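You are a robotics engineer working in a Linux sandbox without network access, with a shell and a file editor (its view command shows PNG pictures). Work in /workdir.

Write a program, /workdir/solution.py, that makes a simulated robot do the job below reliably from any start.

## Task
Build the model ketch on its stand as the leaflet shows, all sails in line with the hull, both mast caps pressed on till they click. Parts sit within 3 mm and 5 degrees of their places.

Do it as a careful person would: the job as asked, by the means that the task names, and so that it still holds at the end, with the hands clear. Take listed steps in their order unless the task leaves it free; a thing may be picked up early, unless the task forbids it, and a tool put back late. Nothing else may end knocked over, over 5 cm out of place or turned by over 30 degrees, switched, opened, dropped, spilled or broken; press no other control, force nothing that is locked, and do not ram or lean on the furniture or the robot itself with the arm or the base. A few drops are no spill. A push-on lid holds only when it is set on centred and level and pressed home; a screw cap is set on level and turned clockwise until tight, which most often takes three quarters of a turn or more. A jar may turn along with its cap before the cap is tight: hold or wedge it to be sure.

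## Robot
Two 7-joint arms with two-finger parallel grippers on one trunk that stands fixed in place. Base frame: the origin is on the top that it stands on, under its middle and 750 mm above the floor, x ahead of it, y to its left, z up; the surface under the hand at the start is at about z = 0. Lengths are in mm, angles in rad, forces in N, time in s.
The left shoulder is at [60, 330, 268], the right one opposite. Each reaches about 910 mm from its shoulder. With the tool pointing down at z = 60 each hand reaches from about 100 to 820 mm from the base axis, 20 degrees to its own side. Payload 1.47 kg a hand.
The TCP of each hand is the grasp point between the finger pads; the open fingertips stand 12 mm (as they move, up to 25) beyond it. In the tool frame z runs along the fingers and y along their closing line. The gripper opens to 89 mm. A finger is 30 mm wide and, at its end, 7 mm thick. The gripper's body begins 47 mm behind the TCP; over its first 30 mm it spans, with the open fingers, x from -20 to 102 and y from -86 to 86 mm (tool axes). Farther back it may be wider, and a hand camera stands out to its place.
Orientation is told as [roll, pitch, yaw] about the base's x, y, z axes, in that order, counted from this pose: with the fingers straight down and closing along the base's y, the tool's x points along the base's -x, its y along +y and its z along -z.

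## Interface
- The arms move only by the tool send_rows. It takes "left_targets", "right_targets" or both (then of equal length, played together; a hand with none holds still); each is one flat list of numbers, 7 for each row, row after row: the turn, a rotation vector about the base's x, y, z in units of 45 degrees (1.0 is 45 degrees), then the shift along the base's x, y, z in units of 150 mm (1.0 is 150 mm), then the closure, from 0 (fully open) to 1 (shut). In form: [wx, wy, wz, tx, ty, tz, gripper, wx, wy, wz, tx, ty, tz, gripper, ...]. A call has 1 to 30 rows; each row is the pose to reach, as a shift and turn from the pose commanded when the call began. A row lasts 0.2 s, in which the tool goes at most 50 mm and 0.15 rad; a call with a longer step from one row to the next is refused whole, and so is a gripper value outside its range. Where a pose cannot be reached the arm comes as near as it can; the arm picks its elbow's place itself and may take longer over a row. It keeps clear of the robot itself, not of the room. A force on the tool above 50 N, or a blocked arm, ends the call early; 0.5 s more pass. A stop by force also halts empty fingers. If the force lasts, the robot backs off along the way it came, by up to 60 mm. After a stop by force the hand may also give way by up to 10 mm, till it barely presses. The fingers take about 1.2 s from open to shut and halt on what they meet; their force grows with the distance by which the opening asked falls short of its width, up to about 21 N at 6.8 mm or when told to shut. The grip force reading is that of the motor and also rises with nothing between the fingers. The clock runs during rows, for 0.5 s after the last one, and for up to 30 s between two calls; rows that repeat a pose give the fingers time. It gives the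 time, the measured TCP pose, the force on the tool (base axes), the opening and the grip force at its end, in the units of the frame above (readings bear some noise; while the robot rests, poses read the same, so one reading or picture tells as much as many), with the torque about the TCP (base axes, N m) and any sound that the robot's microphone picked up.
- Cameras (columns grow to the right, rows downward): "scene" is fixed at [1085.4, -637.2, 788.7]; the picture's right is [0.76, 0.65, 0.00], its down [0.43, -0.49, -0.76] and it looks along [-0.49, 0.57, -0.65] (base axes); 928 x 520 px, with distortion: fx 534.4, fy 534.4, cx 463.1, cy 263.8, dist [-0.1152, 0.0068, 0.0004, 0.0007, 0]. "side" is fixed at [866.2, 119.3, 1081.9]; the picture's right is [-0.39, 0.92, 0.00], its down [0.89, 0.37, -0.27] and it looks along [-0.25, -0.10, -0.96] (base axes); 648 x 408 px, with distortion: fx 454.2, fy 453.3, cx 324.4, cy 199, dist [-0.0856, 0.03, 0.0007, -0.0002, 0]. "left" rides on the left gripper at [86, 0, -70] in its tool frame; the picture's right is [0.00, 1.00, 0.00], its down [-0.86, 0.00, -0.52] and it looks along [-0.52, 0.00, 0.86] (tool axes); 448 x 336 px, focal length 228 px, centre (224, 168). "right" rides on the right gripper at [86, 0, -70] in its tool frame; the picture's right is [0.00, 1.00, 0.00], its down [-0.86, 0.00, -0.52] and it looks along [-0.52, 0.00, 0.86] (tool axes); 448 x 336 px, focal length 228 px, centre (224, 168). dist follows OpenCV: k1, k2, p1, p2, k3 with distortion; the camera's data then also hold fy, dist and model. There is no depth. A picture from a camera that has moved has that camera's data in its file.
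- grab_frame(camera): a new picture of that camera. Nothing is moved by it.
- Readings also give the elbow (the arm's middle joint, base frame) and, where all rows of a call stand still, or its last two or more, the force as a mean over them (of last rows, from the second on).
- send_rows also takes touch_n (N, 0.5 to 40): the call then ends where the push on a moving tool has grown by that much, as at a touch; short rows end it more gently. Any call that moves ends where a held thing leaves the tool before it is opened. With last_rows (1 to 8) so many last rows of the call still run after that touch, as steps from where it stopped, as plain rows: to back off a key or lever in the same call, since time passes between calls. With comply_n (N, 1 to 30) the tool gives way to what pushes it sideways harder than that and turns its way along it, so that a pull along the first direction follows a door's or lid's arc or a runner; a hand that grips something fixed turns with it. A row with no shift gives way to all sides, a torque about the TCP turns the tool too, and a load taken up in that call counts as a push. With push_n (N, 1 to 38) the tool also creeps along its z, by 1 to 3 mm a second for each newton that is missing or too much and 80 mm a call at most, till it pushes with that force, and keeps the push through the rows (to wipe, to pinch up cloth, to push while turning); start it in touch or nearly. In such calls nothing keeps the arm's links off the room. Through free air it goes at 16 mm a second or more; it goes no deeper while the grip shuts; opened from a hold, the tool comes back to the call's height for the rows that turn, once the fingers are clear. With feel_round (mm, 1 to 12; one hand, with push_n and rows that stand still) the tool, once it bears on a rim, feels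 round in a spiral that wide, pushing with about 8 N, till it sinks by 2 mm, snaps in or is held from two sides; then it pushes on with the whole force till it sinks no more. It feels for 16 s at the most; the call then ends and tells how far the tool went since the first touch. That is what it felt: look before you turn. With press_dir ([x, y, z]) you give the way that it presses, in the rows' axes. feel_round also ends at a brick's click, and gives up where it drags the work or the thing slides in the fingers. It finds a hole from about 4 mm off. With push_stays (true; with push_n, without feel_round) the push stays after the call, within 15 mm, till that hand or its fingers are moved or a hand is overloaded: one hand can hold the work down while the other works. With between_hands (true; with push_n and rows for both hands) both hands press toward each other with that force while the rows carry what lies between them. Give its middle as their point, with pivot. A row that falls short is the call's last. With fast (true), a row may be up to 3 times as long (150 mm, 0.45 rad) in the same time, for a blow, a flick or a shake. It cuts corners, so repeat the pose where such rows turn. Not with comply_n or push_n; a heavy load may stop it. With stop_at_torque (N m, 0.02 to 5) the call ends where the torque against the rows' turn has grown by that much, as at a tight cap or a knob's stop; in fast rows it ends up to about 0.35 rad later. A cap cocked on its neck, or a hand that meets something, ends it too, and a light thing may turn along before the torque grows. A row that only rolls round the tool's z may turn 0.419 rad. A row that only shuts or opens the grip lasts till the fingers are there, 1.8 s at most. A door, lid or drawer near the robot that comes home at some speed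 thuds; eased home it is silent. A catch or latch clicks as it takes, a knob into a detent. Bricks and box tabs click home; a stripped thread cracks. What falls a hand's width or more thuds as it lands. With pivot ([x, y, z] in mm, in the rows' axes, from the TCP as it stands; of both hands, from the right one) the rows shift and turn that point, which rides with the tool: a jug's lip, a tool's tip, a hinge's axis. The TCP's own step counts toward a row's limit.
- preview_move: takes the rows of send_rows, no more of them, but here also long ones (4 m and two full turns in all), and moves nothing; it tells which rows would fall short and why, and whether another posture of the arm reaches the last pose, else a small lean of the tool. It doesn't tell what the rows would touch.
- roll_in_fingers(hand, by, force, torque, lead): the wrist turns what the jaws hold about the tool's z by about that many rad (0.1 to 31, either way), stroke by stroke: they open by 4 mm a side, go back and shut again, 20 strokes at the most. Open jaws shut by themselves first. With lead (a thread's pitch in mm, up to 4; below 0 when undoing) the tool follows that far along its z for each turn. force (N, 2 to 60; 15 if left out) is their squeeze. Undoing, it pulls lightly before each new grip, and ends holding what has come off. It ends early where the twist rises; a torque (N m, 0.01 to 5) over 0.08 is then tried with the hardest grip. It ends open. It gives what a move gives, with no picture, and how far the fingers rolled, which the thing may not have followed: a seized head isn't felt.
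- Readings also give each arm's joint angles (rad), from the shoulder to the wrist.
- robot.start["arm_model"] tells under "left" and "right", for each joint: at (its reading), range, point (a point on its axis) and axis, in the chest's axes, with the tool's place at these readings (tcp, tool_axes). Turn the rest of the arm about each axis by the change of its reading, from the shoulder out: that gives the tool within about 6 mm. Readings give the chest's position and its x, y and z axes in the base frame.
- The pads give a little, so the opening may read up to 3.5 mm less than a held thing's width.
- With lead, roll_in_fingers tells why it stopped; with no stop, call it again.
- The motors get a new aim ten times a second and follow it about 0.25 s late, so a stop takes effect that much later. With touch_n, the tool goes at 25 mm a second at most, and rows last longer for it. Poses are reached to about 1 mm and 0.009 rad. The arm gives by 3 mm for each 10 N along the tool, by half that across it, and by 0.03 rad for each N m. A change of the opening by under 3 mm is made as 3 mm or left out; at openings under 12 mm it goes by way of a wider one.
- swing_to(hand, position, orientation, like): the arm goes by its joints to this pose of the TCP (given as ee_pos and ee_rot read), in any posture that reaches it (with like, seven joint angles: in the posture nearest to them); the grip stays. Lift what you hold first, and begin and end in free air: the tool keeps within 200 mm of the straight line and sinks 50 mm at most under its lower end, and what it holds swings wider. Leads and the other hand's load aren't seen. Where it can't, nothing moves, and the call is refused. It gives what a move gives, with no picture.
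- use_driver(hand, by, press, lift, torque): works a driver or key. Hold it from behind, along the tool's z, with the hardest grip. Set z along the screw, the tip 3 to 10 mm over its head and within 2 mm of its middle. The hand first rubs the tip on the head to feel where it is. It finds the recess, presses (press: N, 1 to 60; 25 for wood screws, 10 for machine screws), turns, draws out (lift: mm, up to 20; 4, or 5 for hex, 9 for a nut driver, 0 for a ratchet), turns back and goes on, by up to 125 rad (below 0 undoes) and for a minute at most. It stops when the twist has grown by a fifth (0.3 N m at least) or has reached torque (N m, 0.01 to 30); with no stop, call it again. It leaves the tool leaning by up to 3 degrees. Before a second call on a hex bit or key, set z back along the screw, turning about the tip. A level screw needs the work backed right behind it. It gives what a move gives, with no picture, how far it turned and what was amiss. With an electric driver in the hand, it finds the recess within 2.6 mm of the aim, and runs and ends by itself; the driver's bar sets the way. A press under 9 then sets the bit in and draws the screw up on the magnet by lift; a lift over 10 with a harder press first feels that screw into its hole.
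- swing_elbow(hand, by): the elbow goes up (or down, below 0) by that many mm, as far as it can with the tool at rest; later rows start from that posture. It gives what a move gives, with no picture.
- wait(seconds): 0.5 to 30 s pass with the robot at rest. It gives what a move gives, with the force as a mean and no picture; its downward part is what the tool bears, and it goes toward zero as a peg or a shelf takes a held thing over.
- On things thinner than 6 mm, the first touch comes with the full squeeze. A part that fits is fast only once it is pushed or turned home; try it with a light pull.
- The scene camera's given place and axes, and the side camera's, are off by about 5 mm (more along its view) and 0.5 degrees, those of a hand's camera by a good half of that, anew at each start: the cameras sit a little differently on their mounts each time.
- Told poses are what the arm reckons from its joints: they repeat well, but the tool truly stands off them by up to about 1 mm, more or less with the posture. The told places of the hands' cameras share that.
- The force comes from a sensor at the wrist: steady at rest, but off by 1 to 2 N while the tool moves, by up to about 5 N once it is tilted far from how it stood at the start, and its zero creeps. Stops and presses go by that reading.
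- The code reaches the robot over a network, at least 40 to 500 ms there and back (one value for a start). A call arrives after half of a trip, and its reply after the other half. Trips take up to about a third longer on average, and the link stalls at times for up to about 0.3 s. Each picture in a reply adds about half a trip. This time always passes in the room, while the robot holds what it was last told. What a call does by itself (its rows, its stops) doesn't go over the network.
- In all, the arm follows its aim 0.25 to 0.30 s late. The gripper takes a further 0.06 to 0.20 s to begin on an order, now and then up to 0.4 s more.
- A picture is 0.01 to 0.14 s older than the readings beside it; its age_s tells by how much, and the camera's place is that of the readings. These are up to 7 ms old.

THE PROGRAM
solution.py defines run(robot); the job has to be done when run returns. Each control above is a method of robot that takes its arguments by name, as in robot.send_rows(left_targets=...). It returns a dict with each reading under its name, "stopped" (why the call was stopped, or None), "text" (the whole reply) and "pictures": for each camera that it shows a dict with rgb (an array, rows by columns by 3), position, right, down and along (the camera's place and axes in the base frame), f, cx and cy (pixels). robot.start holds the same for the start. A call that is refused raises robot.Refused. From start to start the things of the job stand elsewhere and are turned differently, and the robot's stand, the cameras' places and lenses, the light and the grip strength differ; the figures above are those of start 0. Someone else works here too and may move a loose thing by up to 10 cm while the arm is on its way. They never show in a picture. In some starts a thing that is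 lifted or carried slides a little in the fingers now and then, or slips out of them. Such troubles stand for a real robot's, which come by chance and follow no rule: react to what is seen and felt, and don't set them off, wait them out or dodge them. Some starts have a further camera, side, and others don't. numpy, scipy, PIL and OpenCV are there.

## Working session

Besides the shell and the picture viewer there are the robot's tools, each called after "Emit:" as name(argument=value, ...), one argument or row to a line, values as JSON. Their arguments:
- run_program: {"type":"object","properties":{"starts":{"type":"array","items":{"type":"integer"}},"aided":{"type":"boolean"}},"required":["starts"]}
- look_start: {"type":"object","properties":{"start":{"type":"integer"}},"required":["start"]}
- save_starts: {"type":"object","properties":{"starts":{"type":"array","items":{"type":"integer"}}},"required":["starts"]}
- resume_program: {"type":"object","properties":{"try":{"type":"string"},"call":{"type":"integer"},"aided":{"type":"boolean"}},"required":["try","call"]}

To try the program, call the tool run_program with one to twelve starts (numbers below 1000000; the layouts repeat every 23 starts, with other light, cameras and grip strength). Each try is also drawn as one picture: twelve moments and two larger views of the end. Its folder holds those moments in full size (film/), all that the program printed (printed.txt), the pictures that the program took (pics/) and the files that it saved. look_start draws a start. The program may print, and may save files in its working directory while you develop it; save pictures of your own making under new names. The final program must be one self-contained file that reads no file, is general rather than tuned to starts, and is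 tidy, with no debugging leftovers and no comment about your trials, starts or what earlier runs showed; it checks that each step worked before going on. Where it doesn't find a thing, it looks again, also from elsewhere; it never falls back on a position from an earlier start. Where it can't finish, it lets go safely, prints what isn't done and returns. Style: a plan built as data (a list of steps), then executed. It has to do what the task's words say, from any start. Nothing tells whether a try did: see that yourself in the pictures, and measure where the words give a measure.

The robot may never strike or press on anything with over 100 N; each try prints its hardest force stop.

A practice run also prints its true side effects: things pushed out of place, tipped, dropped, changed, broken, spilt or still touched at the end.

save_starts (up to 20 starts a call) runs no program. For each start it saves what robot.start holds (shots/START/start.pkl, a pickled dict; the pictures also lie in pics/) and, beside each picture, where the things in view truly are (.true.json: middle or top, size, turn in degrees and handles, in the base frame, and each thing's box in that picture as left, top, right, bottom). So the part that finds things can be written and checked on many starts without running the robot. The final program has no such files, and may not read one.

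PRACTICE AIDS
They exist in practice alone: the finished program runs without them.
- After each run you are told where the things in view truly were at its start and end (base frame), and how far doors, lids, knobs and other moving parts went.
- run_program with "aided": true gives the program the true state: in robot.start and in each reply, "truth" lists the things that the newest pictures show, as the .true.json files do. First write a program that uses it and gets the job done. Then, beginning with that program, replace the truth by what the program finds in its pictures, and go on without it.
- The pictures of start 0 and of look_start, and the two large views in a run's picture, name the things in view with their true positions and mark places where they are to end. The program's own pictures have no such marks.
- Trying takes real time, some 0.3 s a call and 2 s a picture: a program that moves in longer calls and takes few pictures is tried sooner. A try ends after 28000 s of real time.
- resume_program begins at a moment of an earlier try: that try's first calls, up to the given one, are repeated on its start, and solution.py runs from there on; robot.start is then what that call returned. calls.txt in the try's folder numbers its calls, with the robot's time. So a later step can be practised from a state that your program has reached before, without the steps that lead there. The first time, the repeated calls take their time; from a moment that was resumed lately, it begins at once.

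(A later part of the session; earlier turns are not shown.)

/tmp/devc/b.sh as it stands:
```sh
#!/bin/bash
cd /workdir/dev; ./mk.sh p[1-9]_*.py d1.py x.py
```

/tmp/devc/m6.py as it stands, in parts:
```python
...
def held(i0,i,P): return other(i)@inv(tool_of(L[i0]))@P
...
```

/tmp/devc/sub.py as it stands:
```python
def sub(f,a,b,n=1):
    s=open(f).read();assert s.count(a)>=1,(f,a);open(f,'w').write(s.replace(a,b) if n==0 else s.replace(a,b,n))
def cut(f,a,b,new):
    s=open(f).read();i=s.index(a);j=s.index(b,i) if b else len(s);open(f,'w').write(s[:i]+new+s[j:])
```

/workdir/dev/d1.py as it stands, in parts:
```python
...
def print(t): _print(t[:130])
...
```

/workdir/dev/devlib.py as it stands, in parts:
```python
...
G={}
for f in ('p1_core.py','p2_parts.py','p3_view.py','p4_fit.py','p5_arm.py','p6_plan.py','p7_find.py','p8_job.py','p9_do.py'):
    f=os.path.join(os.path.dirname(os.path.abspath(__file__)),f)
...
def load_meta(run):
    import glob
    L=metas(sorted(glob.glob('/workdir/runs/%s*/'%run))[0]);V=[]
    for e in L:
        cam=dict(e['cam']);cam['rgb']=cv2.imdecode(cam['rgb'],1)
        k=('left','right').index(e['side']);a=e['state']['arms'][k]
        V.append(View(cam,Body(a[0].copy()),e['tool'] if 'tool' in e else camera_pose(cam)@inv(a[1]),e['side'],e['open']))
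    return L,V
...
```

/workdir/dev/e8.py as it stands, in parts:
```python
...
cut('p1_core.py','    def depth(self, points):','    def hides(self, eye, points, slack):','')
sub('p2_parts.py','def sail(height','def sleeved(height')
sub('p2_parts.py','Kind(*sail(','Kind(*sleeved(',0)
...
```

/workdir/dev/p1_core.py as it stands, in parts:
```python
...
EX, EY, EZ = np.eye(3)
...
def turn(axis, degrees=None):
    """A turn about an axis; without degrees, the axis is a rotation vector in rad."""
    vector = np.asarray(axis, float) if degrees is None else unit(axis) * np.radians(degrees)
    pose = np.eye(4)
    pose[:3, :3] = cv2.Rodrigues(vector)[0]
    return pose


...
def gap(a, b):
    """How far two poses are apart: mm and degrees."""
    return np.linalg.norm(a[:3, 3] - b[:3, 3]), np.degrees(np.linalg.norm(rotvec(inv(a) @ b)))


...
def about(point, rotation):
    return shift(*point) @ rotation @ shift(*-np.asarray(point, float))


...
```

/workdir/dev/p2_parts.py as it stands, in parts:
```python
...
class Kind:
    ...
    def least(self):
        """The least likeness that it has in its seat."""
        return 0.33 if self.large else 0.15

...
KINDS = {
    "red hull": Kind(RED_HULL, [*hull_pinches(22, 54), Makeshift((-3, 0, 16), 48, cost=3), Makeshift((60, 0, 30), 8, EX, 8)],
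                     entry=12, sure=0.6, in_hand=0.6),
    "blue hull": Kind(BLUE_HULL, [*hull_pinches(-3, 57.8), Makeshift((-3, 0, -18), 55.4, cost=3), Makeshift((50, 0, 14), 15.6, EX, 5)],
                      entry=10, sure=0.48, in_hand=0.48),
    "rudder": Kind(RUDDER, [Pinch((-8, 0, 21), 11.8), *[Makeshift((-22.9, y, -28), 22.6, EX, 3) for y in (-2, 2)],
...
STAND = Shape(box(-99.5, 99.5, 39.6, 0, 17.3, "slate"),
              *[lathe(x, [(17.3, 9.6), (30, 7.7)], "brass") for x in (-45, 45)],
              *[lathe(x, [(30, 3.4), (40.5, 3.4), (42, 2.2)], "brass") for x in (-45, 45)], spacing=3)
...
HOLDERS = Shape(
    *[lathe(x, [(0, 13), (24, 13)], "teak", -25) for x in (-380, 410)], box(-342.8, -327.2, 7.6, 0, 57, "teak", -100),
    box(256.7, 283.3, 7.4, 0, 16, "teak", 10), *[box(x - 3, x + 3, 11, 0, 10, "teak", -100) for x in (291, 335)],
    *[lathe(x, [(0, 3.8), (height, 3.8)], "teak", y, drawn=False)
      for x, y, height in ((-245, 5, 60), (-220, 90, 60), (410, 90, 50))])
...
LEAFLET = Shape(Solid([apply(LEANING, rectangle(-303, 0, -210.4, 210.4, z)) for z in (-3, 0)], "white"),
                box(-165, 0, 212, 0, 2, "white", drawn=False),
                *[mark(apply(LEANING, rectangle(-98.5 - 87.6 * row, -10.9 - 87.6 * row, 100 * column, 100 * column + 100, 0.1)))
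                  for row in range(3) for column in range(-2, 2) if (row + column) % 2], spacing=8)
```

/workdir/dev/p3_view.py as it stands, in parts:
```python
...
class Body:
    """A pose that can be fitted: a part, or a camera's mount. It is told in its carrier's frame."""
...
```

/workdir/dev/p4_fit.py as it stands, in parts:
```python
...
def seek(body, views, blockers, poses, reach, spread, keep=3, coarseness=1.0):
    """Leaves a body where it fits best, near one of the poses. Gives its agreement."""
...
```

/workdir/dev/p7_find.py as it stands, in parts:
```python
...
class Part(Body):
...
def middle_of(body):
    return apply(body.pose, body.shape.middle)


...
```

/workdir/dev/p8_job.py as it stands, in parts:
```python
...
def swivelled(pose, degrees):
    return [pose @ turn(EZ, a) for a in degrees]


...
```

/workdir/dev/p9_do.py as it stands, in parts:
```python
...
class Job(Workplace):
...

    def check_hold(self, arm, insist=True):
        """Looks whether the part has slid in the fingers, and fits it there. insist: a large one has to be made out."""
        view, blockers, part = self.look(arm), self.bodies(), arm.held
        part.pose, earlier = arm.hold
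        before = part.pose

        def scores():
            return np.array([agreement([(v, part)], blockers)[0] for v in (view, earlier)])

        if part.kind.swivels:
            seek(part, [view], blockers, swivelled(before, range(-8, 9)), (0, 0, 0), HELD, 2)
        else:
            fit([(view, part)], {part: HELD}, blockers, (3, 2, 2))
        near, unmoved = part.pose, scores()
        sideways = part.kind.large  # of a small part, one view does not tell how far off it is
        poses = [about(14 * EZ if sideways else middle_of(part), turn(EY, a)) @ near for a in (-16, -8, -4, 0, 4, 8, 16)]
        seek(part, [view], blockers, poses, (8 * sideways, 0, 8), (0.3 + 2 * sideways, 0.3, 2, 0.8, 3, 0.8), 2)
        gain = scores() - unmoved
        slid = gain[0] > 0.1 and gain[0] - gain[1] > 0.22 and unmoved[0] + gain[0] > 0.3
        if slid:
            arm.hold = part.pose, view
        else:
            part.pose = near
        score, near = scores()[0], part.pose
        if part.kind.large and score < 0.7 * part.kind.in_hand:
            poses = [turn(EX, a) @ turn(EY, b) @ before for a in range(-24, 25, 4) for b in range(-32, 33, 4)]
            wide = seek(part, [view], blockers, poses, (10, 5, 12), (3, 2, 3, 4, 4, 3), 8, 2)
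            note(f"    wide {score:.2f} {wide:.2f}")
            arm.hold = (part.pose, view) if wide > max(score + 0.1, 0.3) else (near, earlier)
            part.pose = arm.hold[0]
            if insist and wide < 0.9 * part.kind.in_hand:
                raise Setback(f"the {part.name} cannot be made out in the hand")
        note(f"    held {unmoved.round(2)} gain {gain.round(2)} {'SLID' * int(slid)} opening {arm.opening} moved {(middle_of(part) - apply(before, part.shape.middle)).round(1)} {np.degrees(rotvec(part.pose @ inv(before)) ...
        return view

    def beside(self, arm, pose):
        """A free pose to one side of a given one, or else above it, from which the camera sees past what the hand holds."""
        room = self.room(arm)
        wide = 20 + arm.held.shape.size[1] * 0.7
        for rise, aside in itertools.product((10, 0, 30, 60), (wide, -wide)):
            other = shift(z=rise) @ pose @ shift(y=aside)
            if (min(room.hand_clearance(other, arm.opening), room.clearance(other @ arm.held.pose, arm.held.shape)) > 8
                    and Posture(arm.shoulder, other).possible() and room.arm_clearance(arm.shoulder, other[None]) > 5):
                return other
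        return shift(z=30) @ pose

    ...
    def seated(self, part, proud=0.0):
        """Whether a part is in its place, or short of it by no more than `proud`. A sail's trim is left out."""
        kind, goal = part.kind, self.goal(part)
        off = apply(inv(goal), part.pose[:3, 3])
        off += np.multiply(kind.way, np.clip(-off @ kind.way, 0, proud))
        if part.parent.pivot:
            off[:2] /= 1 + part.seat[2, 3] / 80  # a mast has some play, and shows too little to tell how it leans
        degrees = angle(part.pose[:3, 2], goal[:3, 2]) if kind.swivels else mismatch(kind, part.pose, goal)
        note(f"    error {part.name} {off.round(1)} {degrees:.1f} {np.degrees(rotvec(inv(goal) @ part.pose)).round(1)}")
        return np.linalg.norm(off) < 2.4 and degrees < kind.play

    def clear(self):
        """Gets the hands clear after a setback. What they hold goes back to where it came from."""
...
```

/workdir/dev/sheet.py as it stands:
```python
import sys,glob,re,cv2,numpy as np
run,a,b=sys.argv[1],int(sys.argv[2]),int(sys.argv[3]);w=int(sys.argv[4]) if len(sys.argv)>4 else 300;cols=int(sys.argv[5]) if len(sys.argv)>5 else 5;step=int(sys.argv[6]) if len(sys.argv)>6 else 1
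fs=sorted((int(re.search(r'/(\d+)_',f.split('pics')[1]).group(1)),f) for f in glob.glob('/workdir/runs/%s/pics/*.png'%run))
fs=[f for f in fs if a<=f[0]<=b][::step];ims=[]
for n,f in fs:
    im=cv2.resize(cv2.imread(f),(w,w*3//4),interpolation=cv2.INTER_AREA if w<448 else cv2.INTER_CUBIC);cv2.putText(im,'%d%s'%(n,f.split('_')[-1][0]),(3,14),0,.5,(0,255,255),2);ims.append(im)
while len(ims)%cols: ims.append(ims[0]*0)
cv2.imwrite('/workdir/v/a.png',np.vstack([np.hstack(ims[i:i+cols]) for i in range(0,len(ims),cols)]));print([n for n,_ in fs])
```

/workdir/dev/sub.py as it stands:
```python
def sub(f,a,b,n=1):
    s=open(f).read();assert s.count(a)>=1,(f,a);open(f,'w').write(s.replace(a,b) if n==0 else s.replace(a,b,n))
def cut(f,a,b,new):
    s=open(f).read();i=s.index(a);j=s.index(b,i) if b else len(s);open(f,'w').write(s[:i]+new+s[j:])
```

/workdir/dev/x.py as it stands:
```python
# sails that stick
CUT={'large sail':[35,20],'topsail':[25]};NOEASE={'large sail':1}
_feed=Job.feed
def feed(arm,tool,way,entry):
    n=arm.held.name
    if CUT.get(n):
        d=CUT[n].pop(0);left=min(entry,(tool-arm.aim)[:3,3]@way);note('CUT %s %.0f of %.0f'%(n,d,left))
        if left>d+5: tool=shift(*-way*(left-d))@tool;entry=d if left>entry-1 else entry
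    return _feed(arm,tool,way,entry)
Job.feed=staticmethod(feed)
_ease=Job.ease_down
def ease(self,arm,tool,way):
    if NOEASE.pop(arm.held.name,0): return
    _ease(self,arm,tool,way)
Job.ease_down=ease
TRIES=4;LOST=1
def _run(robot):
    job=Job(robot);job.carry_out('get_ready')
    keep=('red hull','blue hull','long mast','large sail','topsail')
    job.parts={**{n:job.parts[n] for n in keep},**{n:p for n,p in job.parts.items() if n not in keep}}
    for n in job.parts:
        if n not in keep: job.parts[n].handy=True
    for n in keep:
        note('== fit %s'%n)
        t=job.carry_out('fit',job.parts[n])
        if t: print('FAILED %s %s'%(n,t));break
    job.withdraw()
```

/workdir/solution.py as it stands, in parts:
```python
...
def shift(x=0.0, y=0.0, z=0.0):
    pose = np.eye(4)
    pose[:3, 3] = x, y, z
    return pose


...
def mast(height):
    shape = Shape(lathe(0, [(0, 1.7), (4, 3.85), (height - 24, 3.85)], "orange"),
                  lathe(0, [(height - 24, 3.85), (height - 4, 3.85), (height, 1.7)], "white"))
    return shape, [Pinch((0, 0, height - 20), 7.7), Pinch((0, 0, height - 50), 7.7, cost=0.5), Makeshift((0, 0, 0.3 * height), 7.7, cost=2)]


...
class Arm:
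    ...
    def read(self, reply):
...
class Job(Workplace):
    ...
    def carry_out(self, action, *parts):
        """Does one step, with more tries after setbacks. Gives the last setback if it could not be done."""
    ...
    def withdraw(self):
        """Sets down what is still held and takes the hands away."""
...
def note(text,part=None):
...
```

```bash
cd /workdir/dev; cp p9_do.py p9_old.txt; python - <<'EOF'
from sub import sub,cut
sub('p9_do.py','''        poses = [about(14 * EZ if sideways else middle_of(part), turn(EY, a)) @ near for a in (-16, -8, -4, 0, 4, 8, 16)]
        seek(part, [view], blockers, poses, (8 * sideways, 0, 8), (0.3 + 2 * sideways, 0.3, 2, 0.8, 3, 0.8), 2)
        gain = scores() - unmoved
        slid = gain[0] > 0.1 and gain[0] - gain[1] > 0.22 and unmoved[0] + gain[0] > 0.3
''','''        poses = [about(14 * EZ if sideways else middle_of(part), turn(EY, a)) @ pose for a in (-16, -8, -4, 0, 4, 8, 16)
                 for pose in (swivelled(near, range(-4, 5, 2)) if rolls else [near])]
        seek(part, [view], blockers, poses, (8 * sideways, 0, 20 if rolls else 8), (0.3 + 2 * sideways, 0.3, 2, 0.8, 3, 0.8), 2 + 2 * rolls)
        gain = scores() - unmoved
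        slid = gain[0] > 0.1 and gain[0] - gain[1] > 0.22 and unmoved[0] + gain[0] > 0.3
''')
sub('p9_do.py','''        before = part.pose

        def scores''','''        before, rolls = part.pose, part.kind.swivels

        def scores''')
sub('p9_do.py','''        if part.kind.swivels:
            seek(part, [view], blockers, swivelled(before''','''        if rolls:
            seek(part, [view], blockers, swivelled(before''')
sub('p9_do.py','''            poses = [turn(EX, a) @ turn(EY, b) @ before for a in range(-24, 25, 4) for b in range(-32, 33, 4)]
            wide = seek(part, [view], blockers, poses, (10, 5, 12), (3, 2, 3, 4, 4, 3), 8, 2)
''','''            angles = range(-24, 25, 4)
            if rolls:  # between flat pads a sleeve cannot cock
                poses, reach, spread = swivelled(before, angles), (10, 0, 20), (3, 0.3, 3, 1, 4, 2)
            else:
                poses, reach, spread = [turn(EX, a) @ before for a in angles], (10, 5, 12), (3, 2, 3, 4, 4, 3)
            wide = seek(part, [view], blockers, [turn(EY, b) @ pose for pose in poses for b in range(-32, 33, 4)], reach, spread, 8, 2)
''')
EOF
cat > t71.py <<'EOF'
"replays check_hold on the held sails of logged runs"
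from devlib import *
import devlib,time,types
SH={'stand':STAND,'holders':HOLDERS,'leaflet':LEAFLET,**{n:k.shape for n,k in KINDS.items()}}
out=[];devlib.note=lambda t,p=None: out.append(t)
for run in sys.argv[1:]:
    L,V=load_meta(run);arm=None
    for k,e in enumerate(L):
        B=e['state']['bodies'];held=[n for n,b in B.items() if b[1]==e['side'] and n in KINDS and KINDS[n].swivels]
        if not held: arm=None;continue
        n=held[0]
        if arm is None or arm.held.name!=n or arm.side!=e['side']:
            p=Part(B[n][0].copy(),SH[n],n,e['side'],kind=KINDS[n]);arm=types.SimpleNamespace(held=p,hold=(p.pose,V[k]),side=e['side'],opening=0,force=0);continue
        bodies=[Body(b[0],SH[m],m) for m,b in B.items() if m in SH and b[0] is not None and b[1] is None and (b[3] or m not in KINDS)]
        job=types.SimpleNamespace(look=lambda a:V[k],bodies=lambda:bodies);out.clear();t0=time.time()
        try: Job.check_hold(job,arm)
        except Setback as s: out.append('SETBACK')
        old=L[k+1]['state']['bodies'][n];d=gap(old[0],p.pose) if old[1] else (0,0)
        t=' '.join(o.strip() for o in out).replace('opening 0 ','').replace(' force 0','')
        g=float(t.split('gain [')[1].split()[0]) if 'gain' in t else 1
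        if g>0.07 or 'wide' in t or d[0]>1: print(run,k,n[:5],t,'vs old %.1f %.1f'%d,'%.1fs'%(time.time()-t0),flush=True)
EOF
timeout 100 python t71.py 041_start115 & timeout 200 python t71.py 038_start71 038_start75 038_start90 033_start53 033_start63 > o2.txt; wait; cat o2.txt
```

```text
041_start115 70 topsa held [0.38 0.16] gain [ 0.28 -0.05] SLID moved [-1.3 -5.2 20.1] [ 0.3 -1.8 -7.8] vs old 18.8 2.6 0.6s
041_start115 71 topsa held [0.65 0.2 ] gain [ 0.01 -0.  ]  moved [-0.1 -2.3 -0.1] [ 0.3  0.1 -3.3] vs old 27.0 26.4 0.5s
041_start115 72 topsa held [0.65 0.19] gain [-0.01 -0.  ]  moved [-0.1 -2.3 -0.1] [ 0.  -0.6 -3.5] vs old 26.8 26.1 0.5s
038_start71 218 topsa held [0.46 0.38] gain [ 0.17 -0.09] SLID moved [-0.8 -0.1  3.2] [-0.   0.4  0.2] vs old 0.2 0.1 0.4s
033_start53 181 topsa held [0.61 0.22] gain [ 0.08 -0.04]  moved [-0.5  3.1  0.3] [ 0.  -0.1  5.4] vs old 0.0 0.0 0.6s
033_start53 183 topsa held [0.59 0.22] gain [ 0.08 -0.05]  moved [-0.4  3.1  0.2] [-0.1  0.2  5.5] vs old 0.0 0.0 0.6s
033_start63 200 topsa held [0.43 0.17] gain [ 0.2 -0.1] SLID moved [ 3.6  1.2 13.6] [-1.3  8.   0.7] vs old 20.5 8.3 0.4s
033_start63 201 topsa held [0.64 0.63] gain [0.04 0.05]  moved [ 0. -0. -0.] [ 0.  -0.1 -0.1] vs old 20.2 8.1 0.5s
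033_start63 202 topsa held [0.65 0.62] gain [0.02 0.03]  moved [ 0.1 -0.1 -0.1] [ 0.1  0.2 -0.2] vs old 20.4 8.5 0.5s
```

```bash
cd /workdir/dev; python - <<'EOF'
from sub import sub,cut
sub('p9_do.py','(8 * sideways, 0, 20 if rolls else 8)','(8 * sideways, 0, 20 if sideways else 8)')
sub('t71.py','KINDS[n].swivels]','KINDS[n].large]')
sub('t71.py',"if g>0.07 or 'wide' in t or d[0]>1:","if 'SLID' in t or 'wide' in t or d[0]>1.5:")
EOF
timeout 280 python t71.py 033_start54 033_start58 033_start61 033_start62 033_start64 033_start65 033_start66 033_start68 033_start63 > o1.txt & timeout 280 python t71.py 037_start69 037_start71 037_start75 037_start80 038_start71 038_start75 038_start90 038_start79 033_start53 > o2.txt; wait; cat o1.txt o2.txt | cut -c4-170
```

```text
_start69 64 red h held [0.52 0.47] gain [ 0.26 -0.14] SLID moved [3.8 0.  2.7] [-0.3  0.7 -0. ] vs old 0.0 0.0 0.1s
_start71 87 blue  held [0.4  0.54] gain [ 0.28 -0.25] SLID moved [-3.6 -0.  -1.2] [ 0.1 -1.2 -0. ] vs old 0.0 0.0 0.2s
_start71 218 topsa held [0.46 0.38] gain [ 0.17 -0.09] SLID moved [-0.8 -0.1  3.2] [-0.   0.4  0.2] vs old 0.2 0.1 0.4s
_start75 61 blue  held [0.38 0.62] gain [ 0.33 -0.31] SLID moved [-3.9  0.  -1.2] [ 0.1 -0.9 -0.1] vs old 0.0 0.0 0.2s
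_start79 22 blue  wide 0.27 0.55 held [0.27 0.25] gain [0.05 0.04]  moved [-0.1  0.7  1.1] [ 9.3 -0.2 -0.4] vs old 0.0 0.0 3.2s
_start53 49 blue  held [0.41 0.4 ] gain [ 0.31 -0.11] SLID moved [-2.8  0.  -0.7] [ 0.3 -1.5  0. ] vs old 0.0 0.0 0.2s
Traceback (most recent call last):
  File "/workdir/dev/t71.py", line 18, in <module>
    old=L[k+1]['state']['bodies'][n];d=gap(old[0],p.pose) if old[1] else (0,0)
        ~^^^^^
IndexError: list index out of range
```

```bash
cd /workdir/dev; sed -i "s/old=L\[k+1\]/old=L[min(k+1,len(L)-1)]/" t71.py; timeout 280 python t71.py 033_start54 033_start58 033_start61 033_start62 033_start64 > o1.txt & timeout 280 python t71.py 033_start65 033_start66 033_start68 033_start63 034_start0 034_start2 034_start3 034_start6 > o2.txt; wait; cat o1.txt o2.txt | cut -c4-170; python sheet.py 040_start118 1020 1200 214 7
```

```text
_start61 23 blue  wide 0.28 0.30 SETBACK vs old 0.2 0.3 4.4s
_start63 200 topsa held [0.43 0.17] gain [ 0.2 -0.1] SLID moved [ 3.6  1.2 13.6] [-1.3  8.   0.7] vs old 20.5 8.3 0.5s
_start63 201 topsa held [0.64 0.63] gain [0.04 0.05]  moved [ 0. -0. -0.] [ 0.  -0.1 -0.1] vs old 20.2 8.1 0.6s
_start63 202 topsa held [0.65 0.62] gain [0.02 0.03]  moved [ 0.1 -0.1 -0.1] [ 0.1  0.2 -0.2] vs old 20.4 8.5 0.5s
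_start0 22 large held [0.43 0.52] gain [ 0.35 -0.12] SLID moved [-4.9 -0.1 14.6] [-0.1  3.4  0. ] vs old 0.0 0.0 0.4s
[1021, 1025, 1028, 1031, 1035, 1038, 1042, 1060, 1064, 1070, 1076, 1080, 1084, 1087, 1090, 1095, 1098, 1102, 1117, 1125, 1135, 1142, 1147, 1151, 1157, 1161, 1167, 1172, 1186, 1190, 1193, 1196]
```

View /workdir/v/a.png

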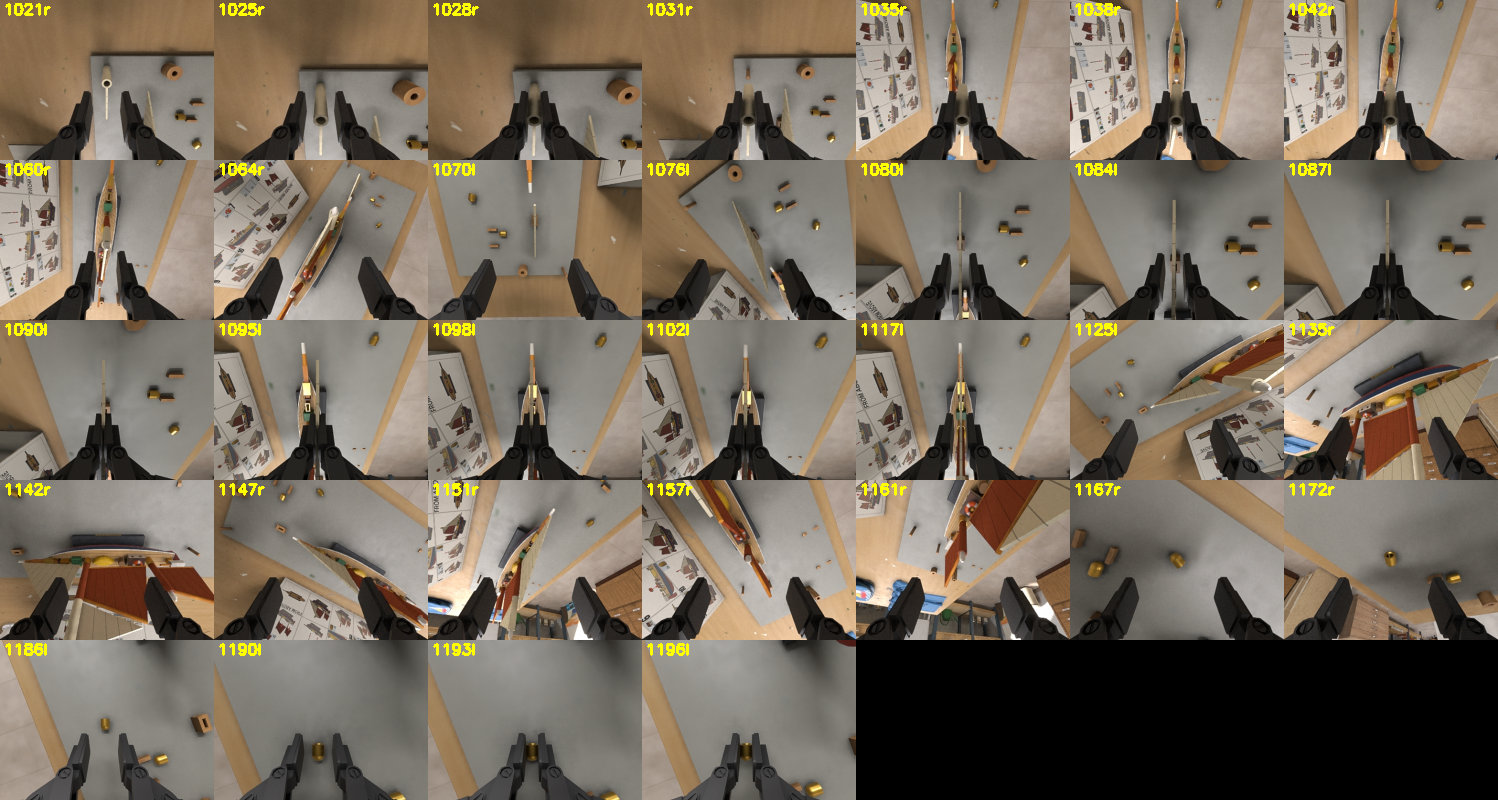

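```bash
cd /workdir/dev; python - <<'EOF'
from sub import sub,cut
sub('p2_parts.py','return 0.33 if self.large else 0.15','return 0.42 if self.swivels else 0.33 if self.large else 0.15')
EOF
cd ../runs; grep -h "examined .*sail holder" 03*/log.txt | sed 's/.*views //' | awk '{print $1}' | sort -n | head -8 | tr '\n' ' '; echo; for d in 033_*; do echo $d $(stat -c %y $d/solution.py | cut -c12-19) $(tail -1 $d/log.txt); done
cd ../dev; cat > xl.py <<'EOF'
# the code for sails that stick
DEEP={'topsail':1};ODD={'large sail':2}
_seated=Job.seated
def seated(self,part,proud=0.0):
    ok=_seated(self,part,proud)
    if ODD.get(part.name): ODD[part.name]-=1;return False
    return ok
Job.seated=seated
_ease=Job.ease_down
def ease(self,arm,tool,way):
    _ease(self,arm,shift(*way*12*DEEP.pop(arm.held.name,0))@tool,way)
Job.ease_down=ease
TRIES=3;LOST=0
def _run(robot):
    job=Job(robot);job.carry_out('get_ready')
    keep=('red hull','blue hull','long mast','large sail','topsail')
    job.parts={**{n:job.parts[n] for n in keep},**{n:p for n,p in job.parts.items() if n not in keep}}
    for n in job.parts:
        if n not in keep: job.parts[n].handy=True
    for n in keep:
        note('== fit %s'%n)
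        t=job.carry_out('fit',job.parts[n])
        if t: print('FAILED %s %s'%(n,t));break
    job.withdraw()
LOST=1
EOF
cp xl.py x.py; ./b.sh
```

```text
-0.21 -0.21 -0.20 -0.19 -0.19 -0.19 -0.18 -0.18 
033_start53 02:49:55 [3538/699 t2897 c1532 v259] END rss 504 MB
033_start54 02:49:55 [2553/278 t1928 c1461 v246] END rss 481 MB
033_start58 02:50:22 [3615/481 t3041 c2006 v335] END rss 487 MB
033_start61 02:49:58 [1102/462 t311 c143 v24] END rss 320 MB
033_start62 02:50:23 [3097/345 t2557 c1769 v303] END rss 446 MB
033_start63 02:49:29 [4132/556 t3933 c2650 v526] END rss 497 MB
033_start64 02:49:31 [4952/566 t5309 c2885 v548] END rss 462 MB
033_start65 02:49:31 [4657/594 t4716 c2636 v483] END rss 479 MB
033_start66 02:49:58 [5018/1774 t3517 c1817 v301] END rss 486 MB
033_start68 02:49:28 [2775/303 t2256 c1592 v261] END rss 435 MB
```

Emit:
run_program(
  starts=[119],
  aided=true,
)

```text
start 119: the program ran to its end; ended at 899 s after 583 calls; force stops 0; side effects: none; picture: runs/042_start119/film.png
truly, at the start (base frame, mm): red lower hull middle [625.0, -330.0, 28.0], turned 90.0 degrees; blue upper hull middle [625.0, 130.0, 34.0], turned 90.0 degrees; rudder middle [550.0, -452.0, 49.0], turned 90.0 degrees; bowsprit middle [550.0, 209.0, 25.0], turned -79.0 degrees; deck cabin middle [500.0, -443.0, 25.0], turned 177.0 degrees; lifebuoy middle [683.0, -279.0, 4.0], turned -70.0 degrees; water cask middle [560.0, -80.0, 21.0], turned 146.0 degrees; dinghy middle [510.0, -290.0, 19.0], turned 156.0 degrees; fore hatch middle [662.0, -65.0, 18.0], turned 121.0 degrees; long mast middle [475.0, 295.0, 109.0], turned 90.0 degrees; short mast middle [475.0, -495.0, 71.0], turned 90.0 degrees; large sail middle [360.0, -396.0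, 75.0], turned 90.0 degrees; topsail middle [360.0, 256.0, 42.0], turned 90.0 degrees; small sail middle [445.0, -399.0, 63.0], turned 90.0 degrees; foresail middle [440.0, 188.0, 84.0], turned 90.0 degrees; mast cap middle [566.0, -272.0, 18.0], turned -1.0 degrees
truly, at the end (base frame, mm): red lower hull middle [450.0, -110.0, 58.0], turned 90.0 degrees; blue upper hull middle [450.0, -110.0, 88.0], turned 90.0 degrees; rudder middle [550.0, -452.0, 49.0], turned 90.0 degrees; bowsprit middle [550.0, 209.0, 25.0], turned -30.0 degrees; deck cabin middle [500.0, -443.0, 25.0], turned 177.0 degrees; lifebuoy middle [683.0, -279.0, 4.0], turned -70.0 degrees; water cask middle [560.0, -80.0, 21.0], turned 146.0 degrees; dinghy middle [510.0, -290.0, 19.0], turned 156.0 degrees; fore hatch middle [662.0, -65.0, 18.0], turned 121.0 degrees; long mast middle [451.0, -67.0, 185.0], turned -170.0 degrees; short mast middle [475.0, -495.0, 71.0], turned 90.0 degrees; large sail middle [450.0, -128.0, 175.0], turned 89.0 degrees; topsail middle [452.0, -108.0, 236.0], turned 90.0 degrees; small sail middle [445.0, -399.0, 62.0], turned 90.0 degrees; foresail middle [440.0, 189.0, 84.0], turned 90.0 degrees; mast cap middle [566.0, -272.0, 18.0], turned -1.0 degrees
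Setback: the blue hull is not where it was
Setback: the large sail does not sit right
```

```bash
cd /workdir/runs; sed -n '/== fit large sail/,$p' 042_start119/log.txt | grep -v "held\|  seat \|hover\|gripped" | sed 's/^\[[0-9]*\/[0-9]* /[/' | cut -c1-150 | tail -42; grep -B4 "SETBACK the blue" 042_start119/log.txt | cut -c1-170;  grep -h "examined .*sail holder" 03*/log.txt | sed 's/.*views //' | awk '$1>0.15{print $1}' | sort -n | head -12 | tr '\n' ' '
```

```text
[t554 c352 v65] == fit large sail
[t577 c367 v67]   examined large sail holder 2 views 0.78 (0.79) at [ 359.4 -396.3   77.3] hd 90.0 tilt 0.9 TRUE [360.0, -396.0, 75.0] 90.0 1
[t577 c367 v67]   take large sail left cost 3.7 tilt 22 grasp [14.2  0.  90.1] z [-0.38  0.   -0.92] x [-0.92  0.    0.38] open 31.6
[t632 c406 v74]       left 173.0 against 0.5 across [ 0.3 -0.2 -0. ] aside [0. 0. 0.] None
[t649 c421 v74]       left 0.8 against 0.7 across [ 0.2  0.5 -0. ] aside [ 0.3  0.  -0. ] None
[t650 c422 v74]       left 0.8 against 3.7 across [-0.3  0.9 -0. ] aside [ 0.4  0.2 -0. ] None
[t650 c422 v74]     fed short 0.8 rel [-0.1 -0.4  0.8]
[t660 c431 v76]   examined large sail seat 2 views 0.68 (0.69) at [ 449.8 -128.3  176.6] hd 88.9 tilt 1.8 TRUE [450.0, -128.0, 175.0] 89.0 2
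[t660 c431 v76]     error large sail [ 0.4 -0.1  1.5] 0.6 [-0.1 -0.6 -0.9]
[t660 c431 v76] SETBACK the large sail does not sit right
[t688 c448 v78]   review blue hull 0.58 [0.7 0.1]
[t717 c461 v80]   examined large sail seat 2 views 0.63 (0.67) at [ 448.9 -127.7  176.5] hd 88.7 tilt 2.1 TRUE [450.0, -128.0, 175.0] 89.0 2
[t717 c461 v80]     error large sail [0.3 0.6 2. ] 0.7 [ 0.5 -0.5 -1. ]
[t717 c461 v80]   take large sail left cost 4.2 tilt 28 grasp [ 8.8  0.  87.3] z [-0.5  -0.   -0.87] x [ 0.87  0.   -0.5 ] open 31.6
[t747 c480 v83]       left 2.0 against 2.9 across [-0.5  1.   0. ] aside [0. 0. 0.] None
[t749 c482 v83]       left 2.0 against 1.6 across [ 0.4 -0.6 -0. ] aside [-0.2  0.4  0. ] None
[t750 c483 v83]       left 1.9 against 3.9 across [-0.3  0.5  0. ] aside [-0.1  0.2  0. ] None
[t768 c495 v85]   examined large sail seat 2 views 0.64 (0.65) at [ 449.7 -128.   176.2] hd 89.2 tilt 1.9 TRUE [450.0, -128.0, 175.0] 89.0 2
[t768 c495 v85]     error large sail [ 0.3 -0.   1. ] 0.5 [ 0.  -0.5 -0.5]
[t768 c495 v85] == fit topsail
[t787 c506 v87]   examined topsail holder 2 views 0.72 (0.72) at [359.9 255.7  42.4] hd 89.9 tilt 1.0 TRUE [360.0, 256.0, 41.0] 90.0 1
[t787 c506 v87]   take topsail left cost 1.9 tilt 1 grasp [ 0.  0. 64.] z [ 0.  0. -1.] x [-1.  0.  0.] open 31.6
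[t830 c540 v94]       left 70.8 against -0.8 across [ 0.5 -0.  -0. ] aside [ 0.1 -0.  -0. ] None
[t838 c547 v94]       left 1.4 against 2.4 across [0.2 0.4 0. ] aside [ 0.3 -0.1 -0. ] None
[t839 c548 v94]       left 1.2 against 2.2 across [0.3 0.3 0. ] aside [ 0.3 -0.  -0. ] None
[t839 c549 v94]       left 1.2 against 2.4 across [0.5 0.4 0. ] aside [ 0.4  0.  -0. ] None
[t840 c550 v94]       left 1.2 against 3.9 across [0.1 0.3 0. ] aside [ 0.5  0.1 -0. ] None
[t840 c550 v94]     fed short 1.2 rel [ 0.1 -0.6  1.2]
[t843 c552 v94]     eased, 13.2 left, opening 13.6 of 13.6
[t845 c554 v94]       left 13.2 against 0.4 across [-0.6  0.   0. ] aside [0. 0. 0.] stop
[t846 c555 v94]       left 13.1 against 4.0 across [-0.1 -0.   0. ] aside [-0.2  0.   0. ] None
[t860 c566 v96]   examined topsail seat 2 views 0.69 (0.69) at [ 451.3 -108.3  236.2] hd 89.7 tilt 1.8 TRUE [452.0, -108.0, 236.0] 90.0 2
[t860 c566 v96]     error topsail [-0.  -0.1  0.8] 0.3 [-0.2 -0.2  0. ]
[t883 c581 v98]   review blue hull 0.58 [0.3 0. ]
[t899 c583 v98] END rss 423 MB
[172/72 t290 c169 v31]     lead 0.59 0.26
[172/72 t290 c169 v31]   examined blue hull ground 2 views 0.59 (0.59) at [624.9 128.9  34.4] hd 89.9 tilt 1.2 TRUE [625.0, 131.0, 34.0] 90.0 0
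[172/72 t290 c169 v31]   take blue hull left cost 0.0 tilt 1 grasp [-3.   0.   6.2] z [ 0.  0. -1.] x [-1.  0.  0.] open 75.8
[176/72 t301 c176 v32]     hover 0.07 at [624.8 129.1  34.4] hd 89.9 tilt 1.3 TRUE [615.0, 173.0, 34.0] 89.0 0
[176/72 t301 c176 v32] SETBACK the blue hull is not where it was
0.19 0.22 0.57 0.59 0.59 0.61 0.63 0.63 0.64 0.64 0.65 0.65 
```

```bash
cd /workdir/dev; python - <<'EOF'
from sub import sub,cut
sub('p9_do.py','np.clip(-off @ kind.way, 0, proud))','np.clip(-off @ kind.way, 0, proud + 2 * kind.swivels))')
sub('p9_do.py','''A sail's trim is left out."""''','''A sail's trim is left out, and its height is told less well."""''')
sub('p9_do.py','''        """Whether a part is in its place, or short of it by no more than `proud`. A sail's trim is left out, and its height is told less well."""''',
'''        """Whether a part is in its place, or short of it by no more than `proud`.

        A sail's trim is left out, and it is given more play in height, which is told from that of its thin mast.
        """''')
sub('p9_do.py','''        sideways = part.kind.large  # of a small part, one view does not tell how far off it is
''','''        large = part.kind.large  # of a small part, one view does not tell how far off it is
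''')
s=open('p9_do.py').read();a=s.index('def check_hold');b=s.index('def beside')
s=s[:a]+s[a:b].replace('sideways','large').replace('if part.kind.large and score','if large and score')+s[b:];open('p9_do.py','w').write(s)
EOF
: > x.py; python final.py | grep -v shadows; sed -n '/def check_hold/,/def beside/p' ../solution.py; rm -rf ../dev_bak8; mkdir ../dev_bak8; cp p[1-9]_*.py d1.py ../solution.py ../dev_bak8/
```

```text
unused top ['run']
unused member Workplace get_ready
unused member Job check
unused member Job press
unused member Job trim
stored only set()
2716 lines; longest 152
    def check_hold(self, arm, insist=True):
        """Looks whether the part has slid in the fingers, and fits it there. insist: a large one has to be made out."""
        view, blockers, part = self.look(arm), self.bodies(), arm.held
        part.pose, earlier = arm.hold
        before, rolls = part.pose, part.kind.swivels

        def scores():
            return np.array([agreement([(v, part)], blockers)[0] for v in (view, earlier)])

        if rolls:
            seek(part, [view], blockers, swivelled(before, range(-8, 9)), (0, 0, 0), HELD, 2)
        else:
            fit([(view, part)], {part: HELD}, blockers, (3, 2, 2))
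        near, unmoved = part.pose, scores()
        large = part.kind.large  # of a small part, one view does not tell how far off it is
        poses = [about(14 * EZ if large else middle_of(part), turn(EY, a)) @ pose for a in (-16, -8, -4, 0, 4, 8, 16)
                 for pose in (swivelled(near, range(-4, 5, 2)) if rolls else [near])]
        seek(part, [view], blockers, poses, (8 * large, 0, 20 if large else 8), (0.3 + 2 * large, 0.3, 2, 0.8, 3, 0.8), 2 + 2 * rolls)
        gain = scores() - unmoved
        slid = gain[0] > 0.1 and gain[0] - gain[1] > 0.22 and unmoved[0] + gain[0] > 0.3
        if slid:
            arm.hold = part.pose, view
        else:
            part.pose = near
        score, near = scores()[0], part.pose
        if large and score < 0.7 * part.kind.in_hand:
            angles = range(-24, 25, 4)
            if rolls:  # between flat pads a sleeve cannot cock
                poses, reach, spread = swivelled(before, angles), (10, 0, 20), (3, 0.3, 3, 1, 4, 2)
            else:
                poses, reach, spread = [turn(EX, a) @ before for a in angles], (10, 5, 12), (3, 2, 3, 4, 4, 3)
            wide = seek(part, [view], blockers, [turn(EY, b) @ pose for pose in poses for b in range(-32, 33, 4)], reach, spread, 8, 2)
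            arm.hold = (part.pose, view) if wide > max(score + 0.1, 0.3) else (near, earlier)
            part.pose = arm.hold[0]
            if insist and wide < 0.9 * part.kind.in_hand:
                raise Setback(f"the {part.name} cannot be made out in the hand")
        return view

    def beside(self, arm, pose):
```

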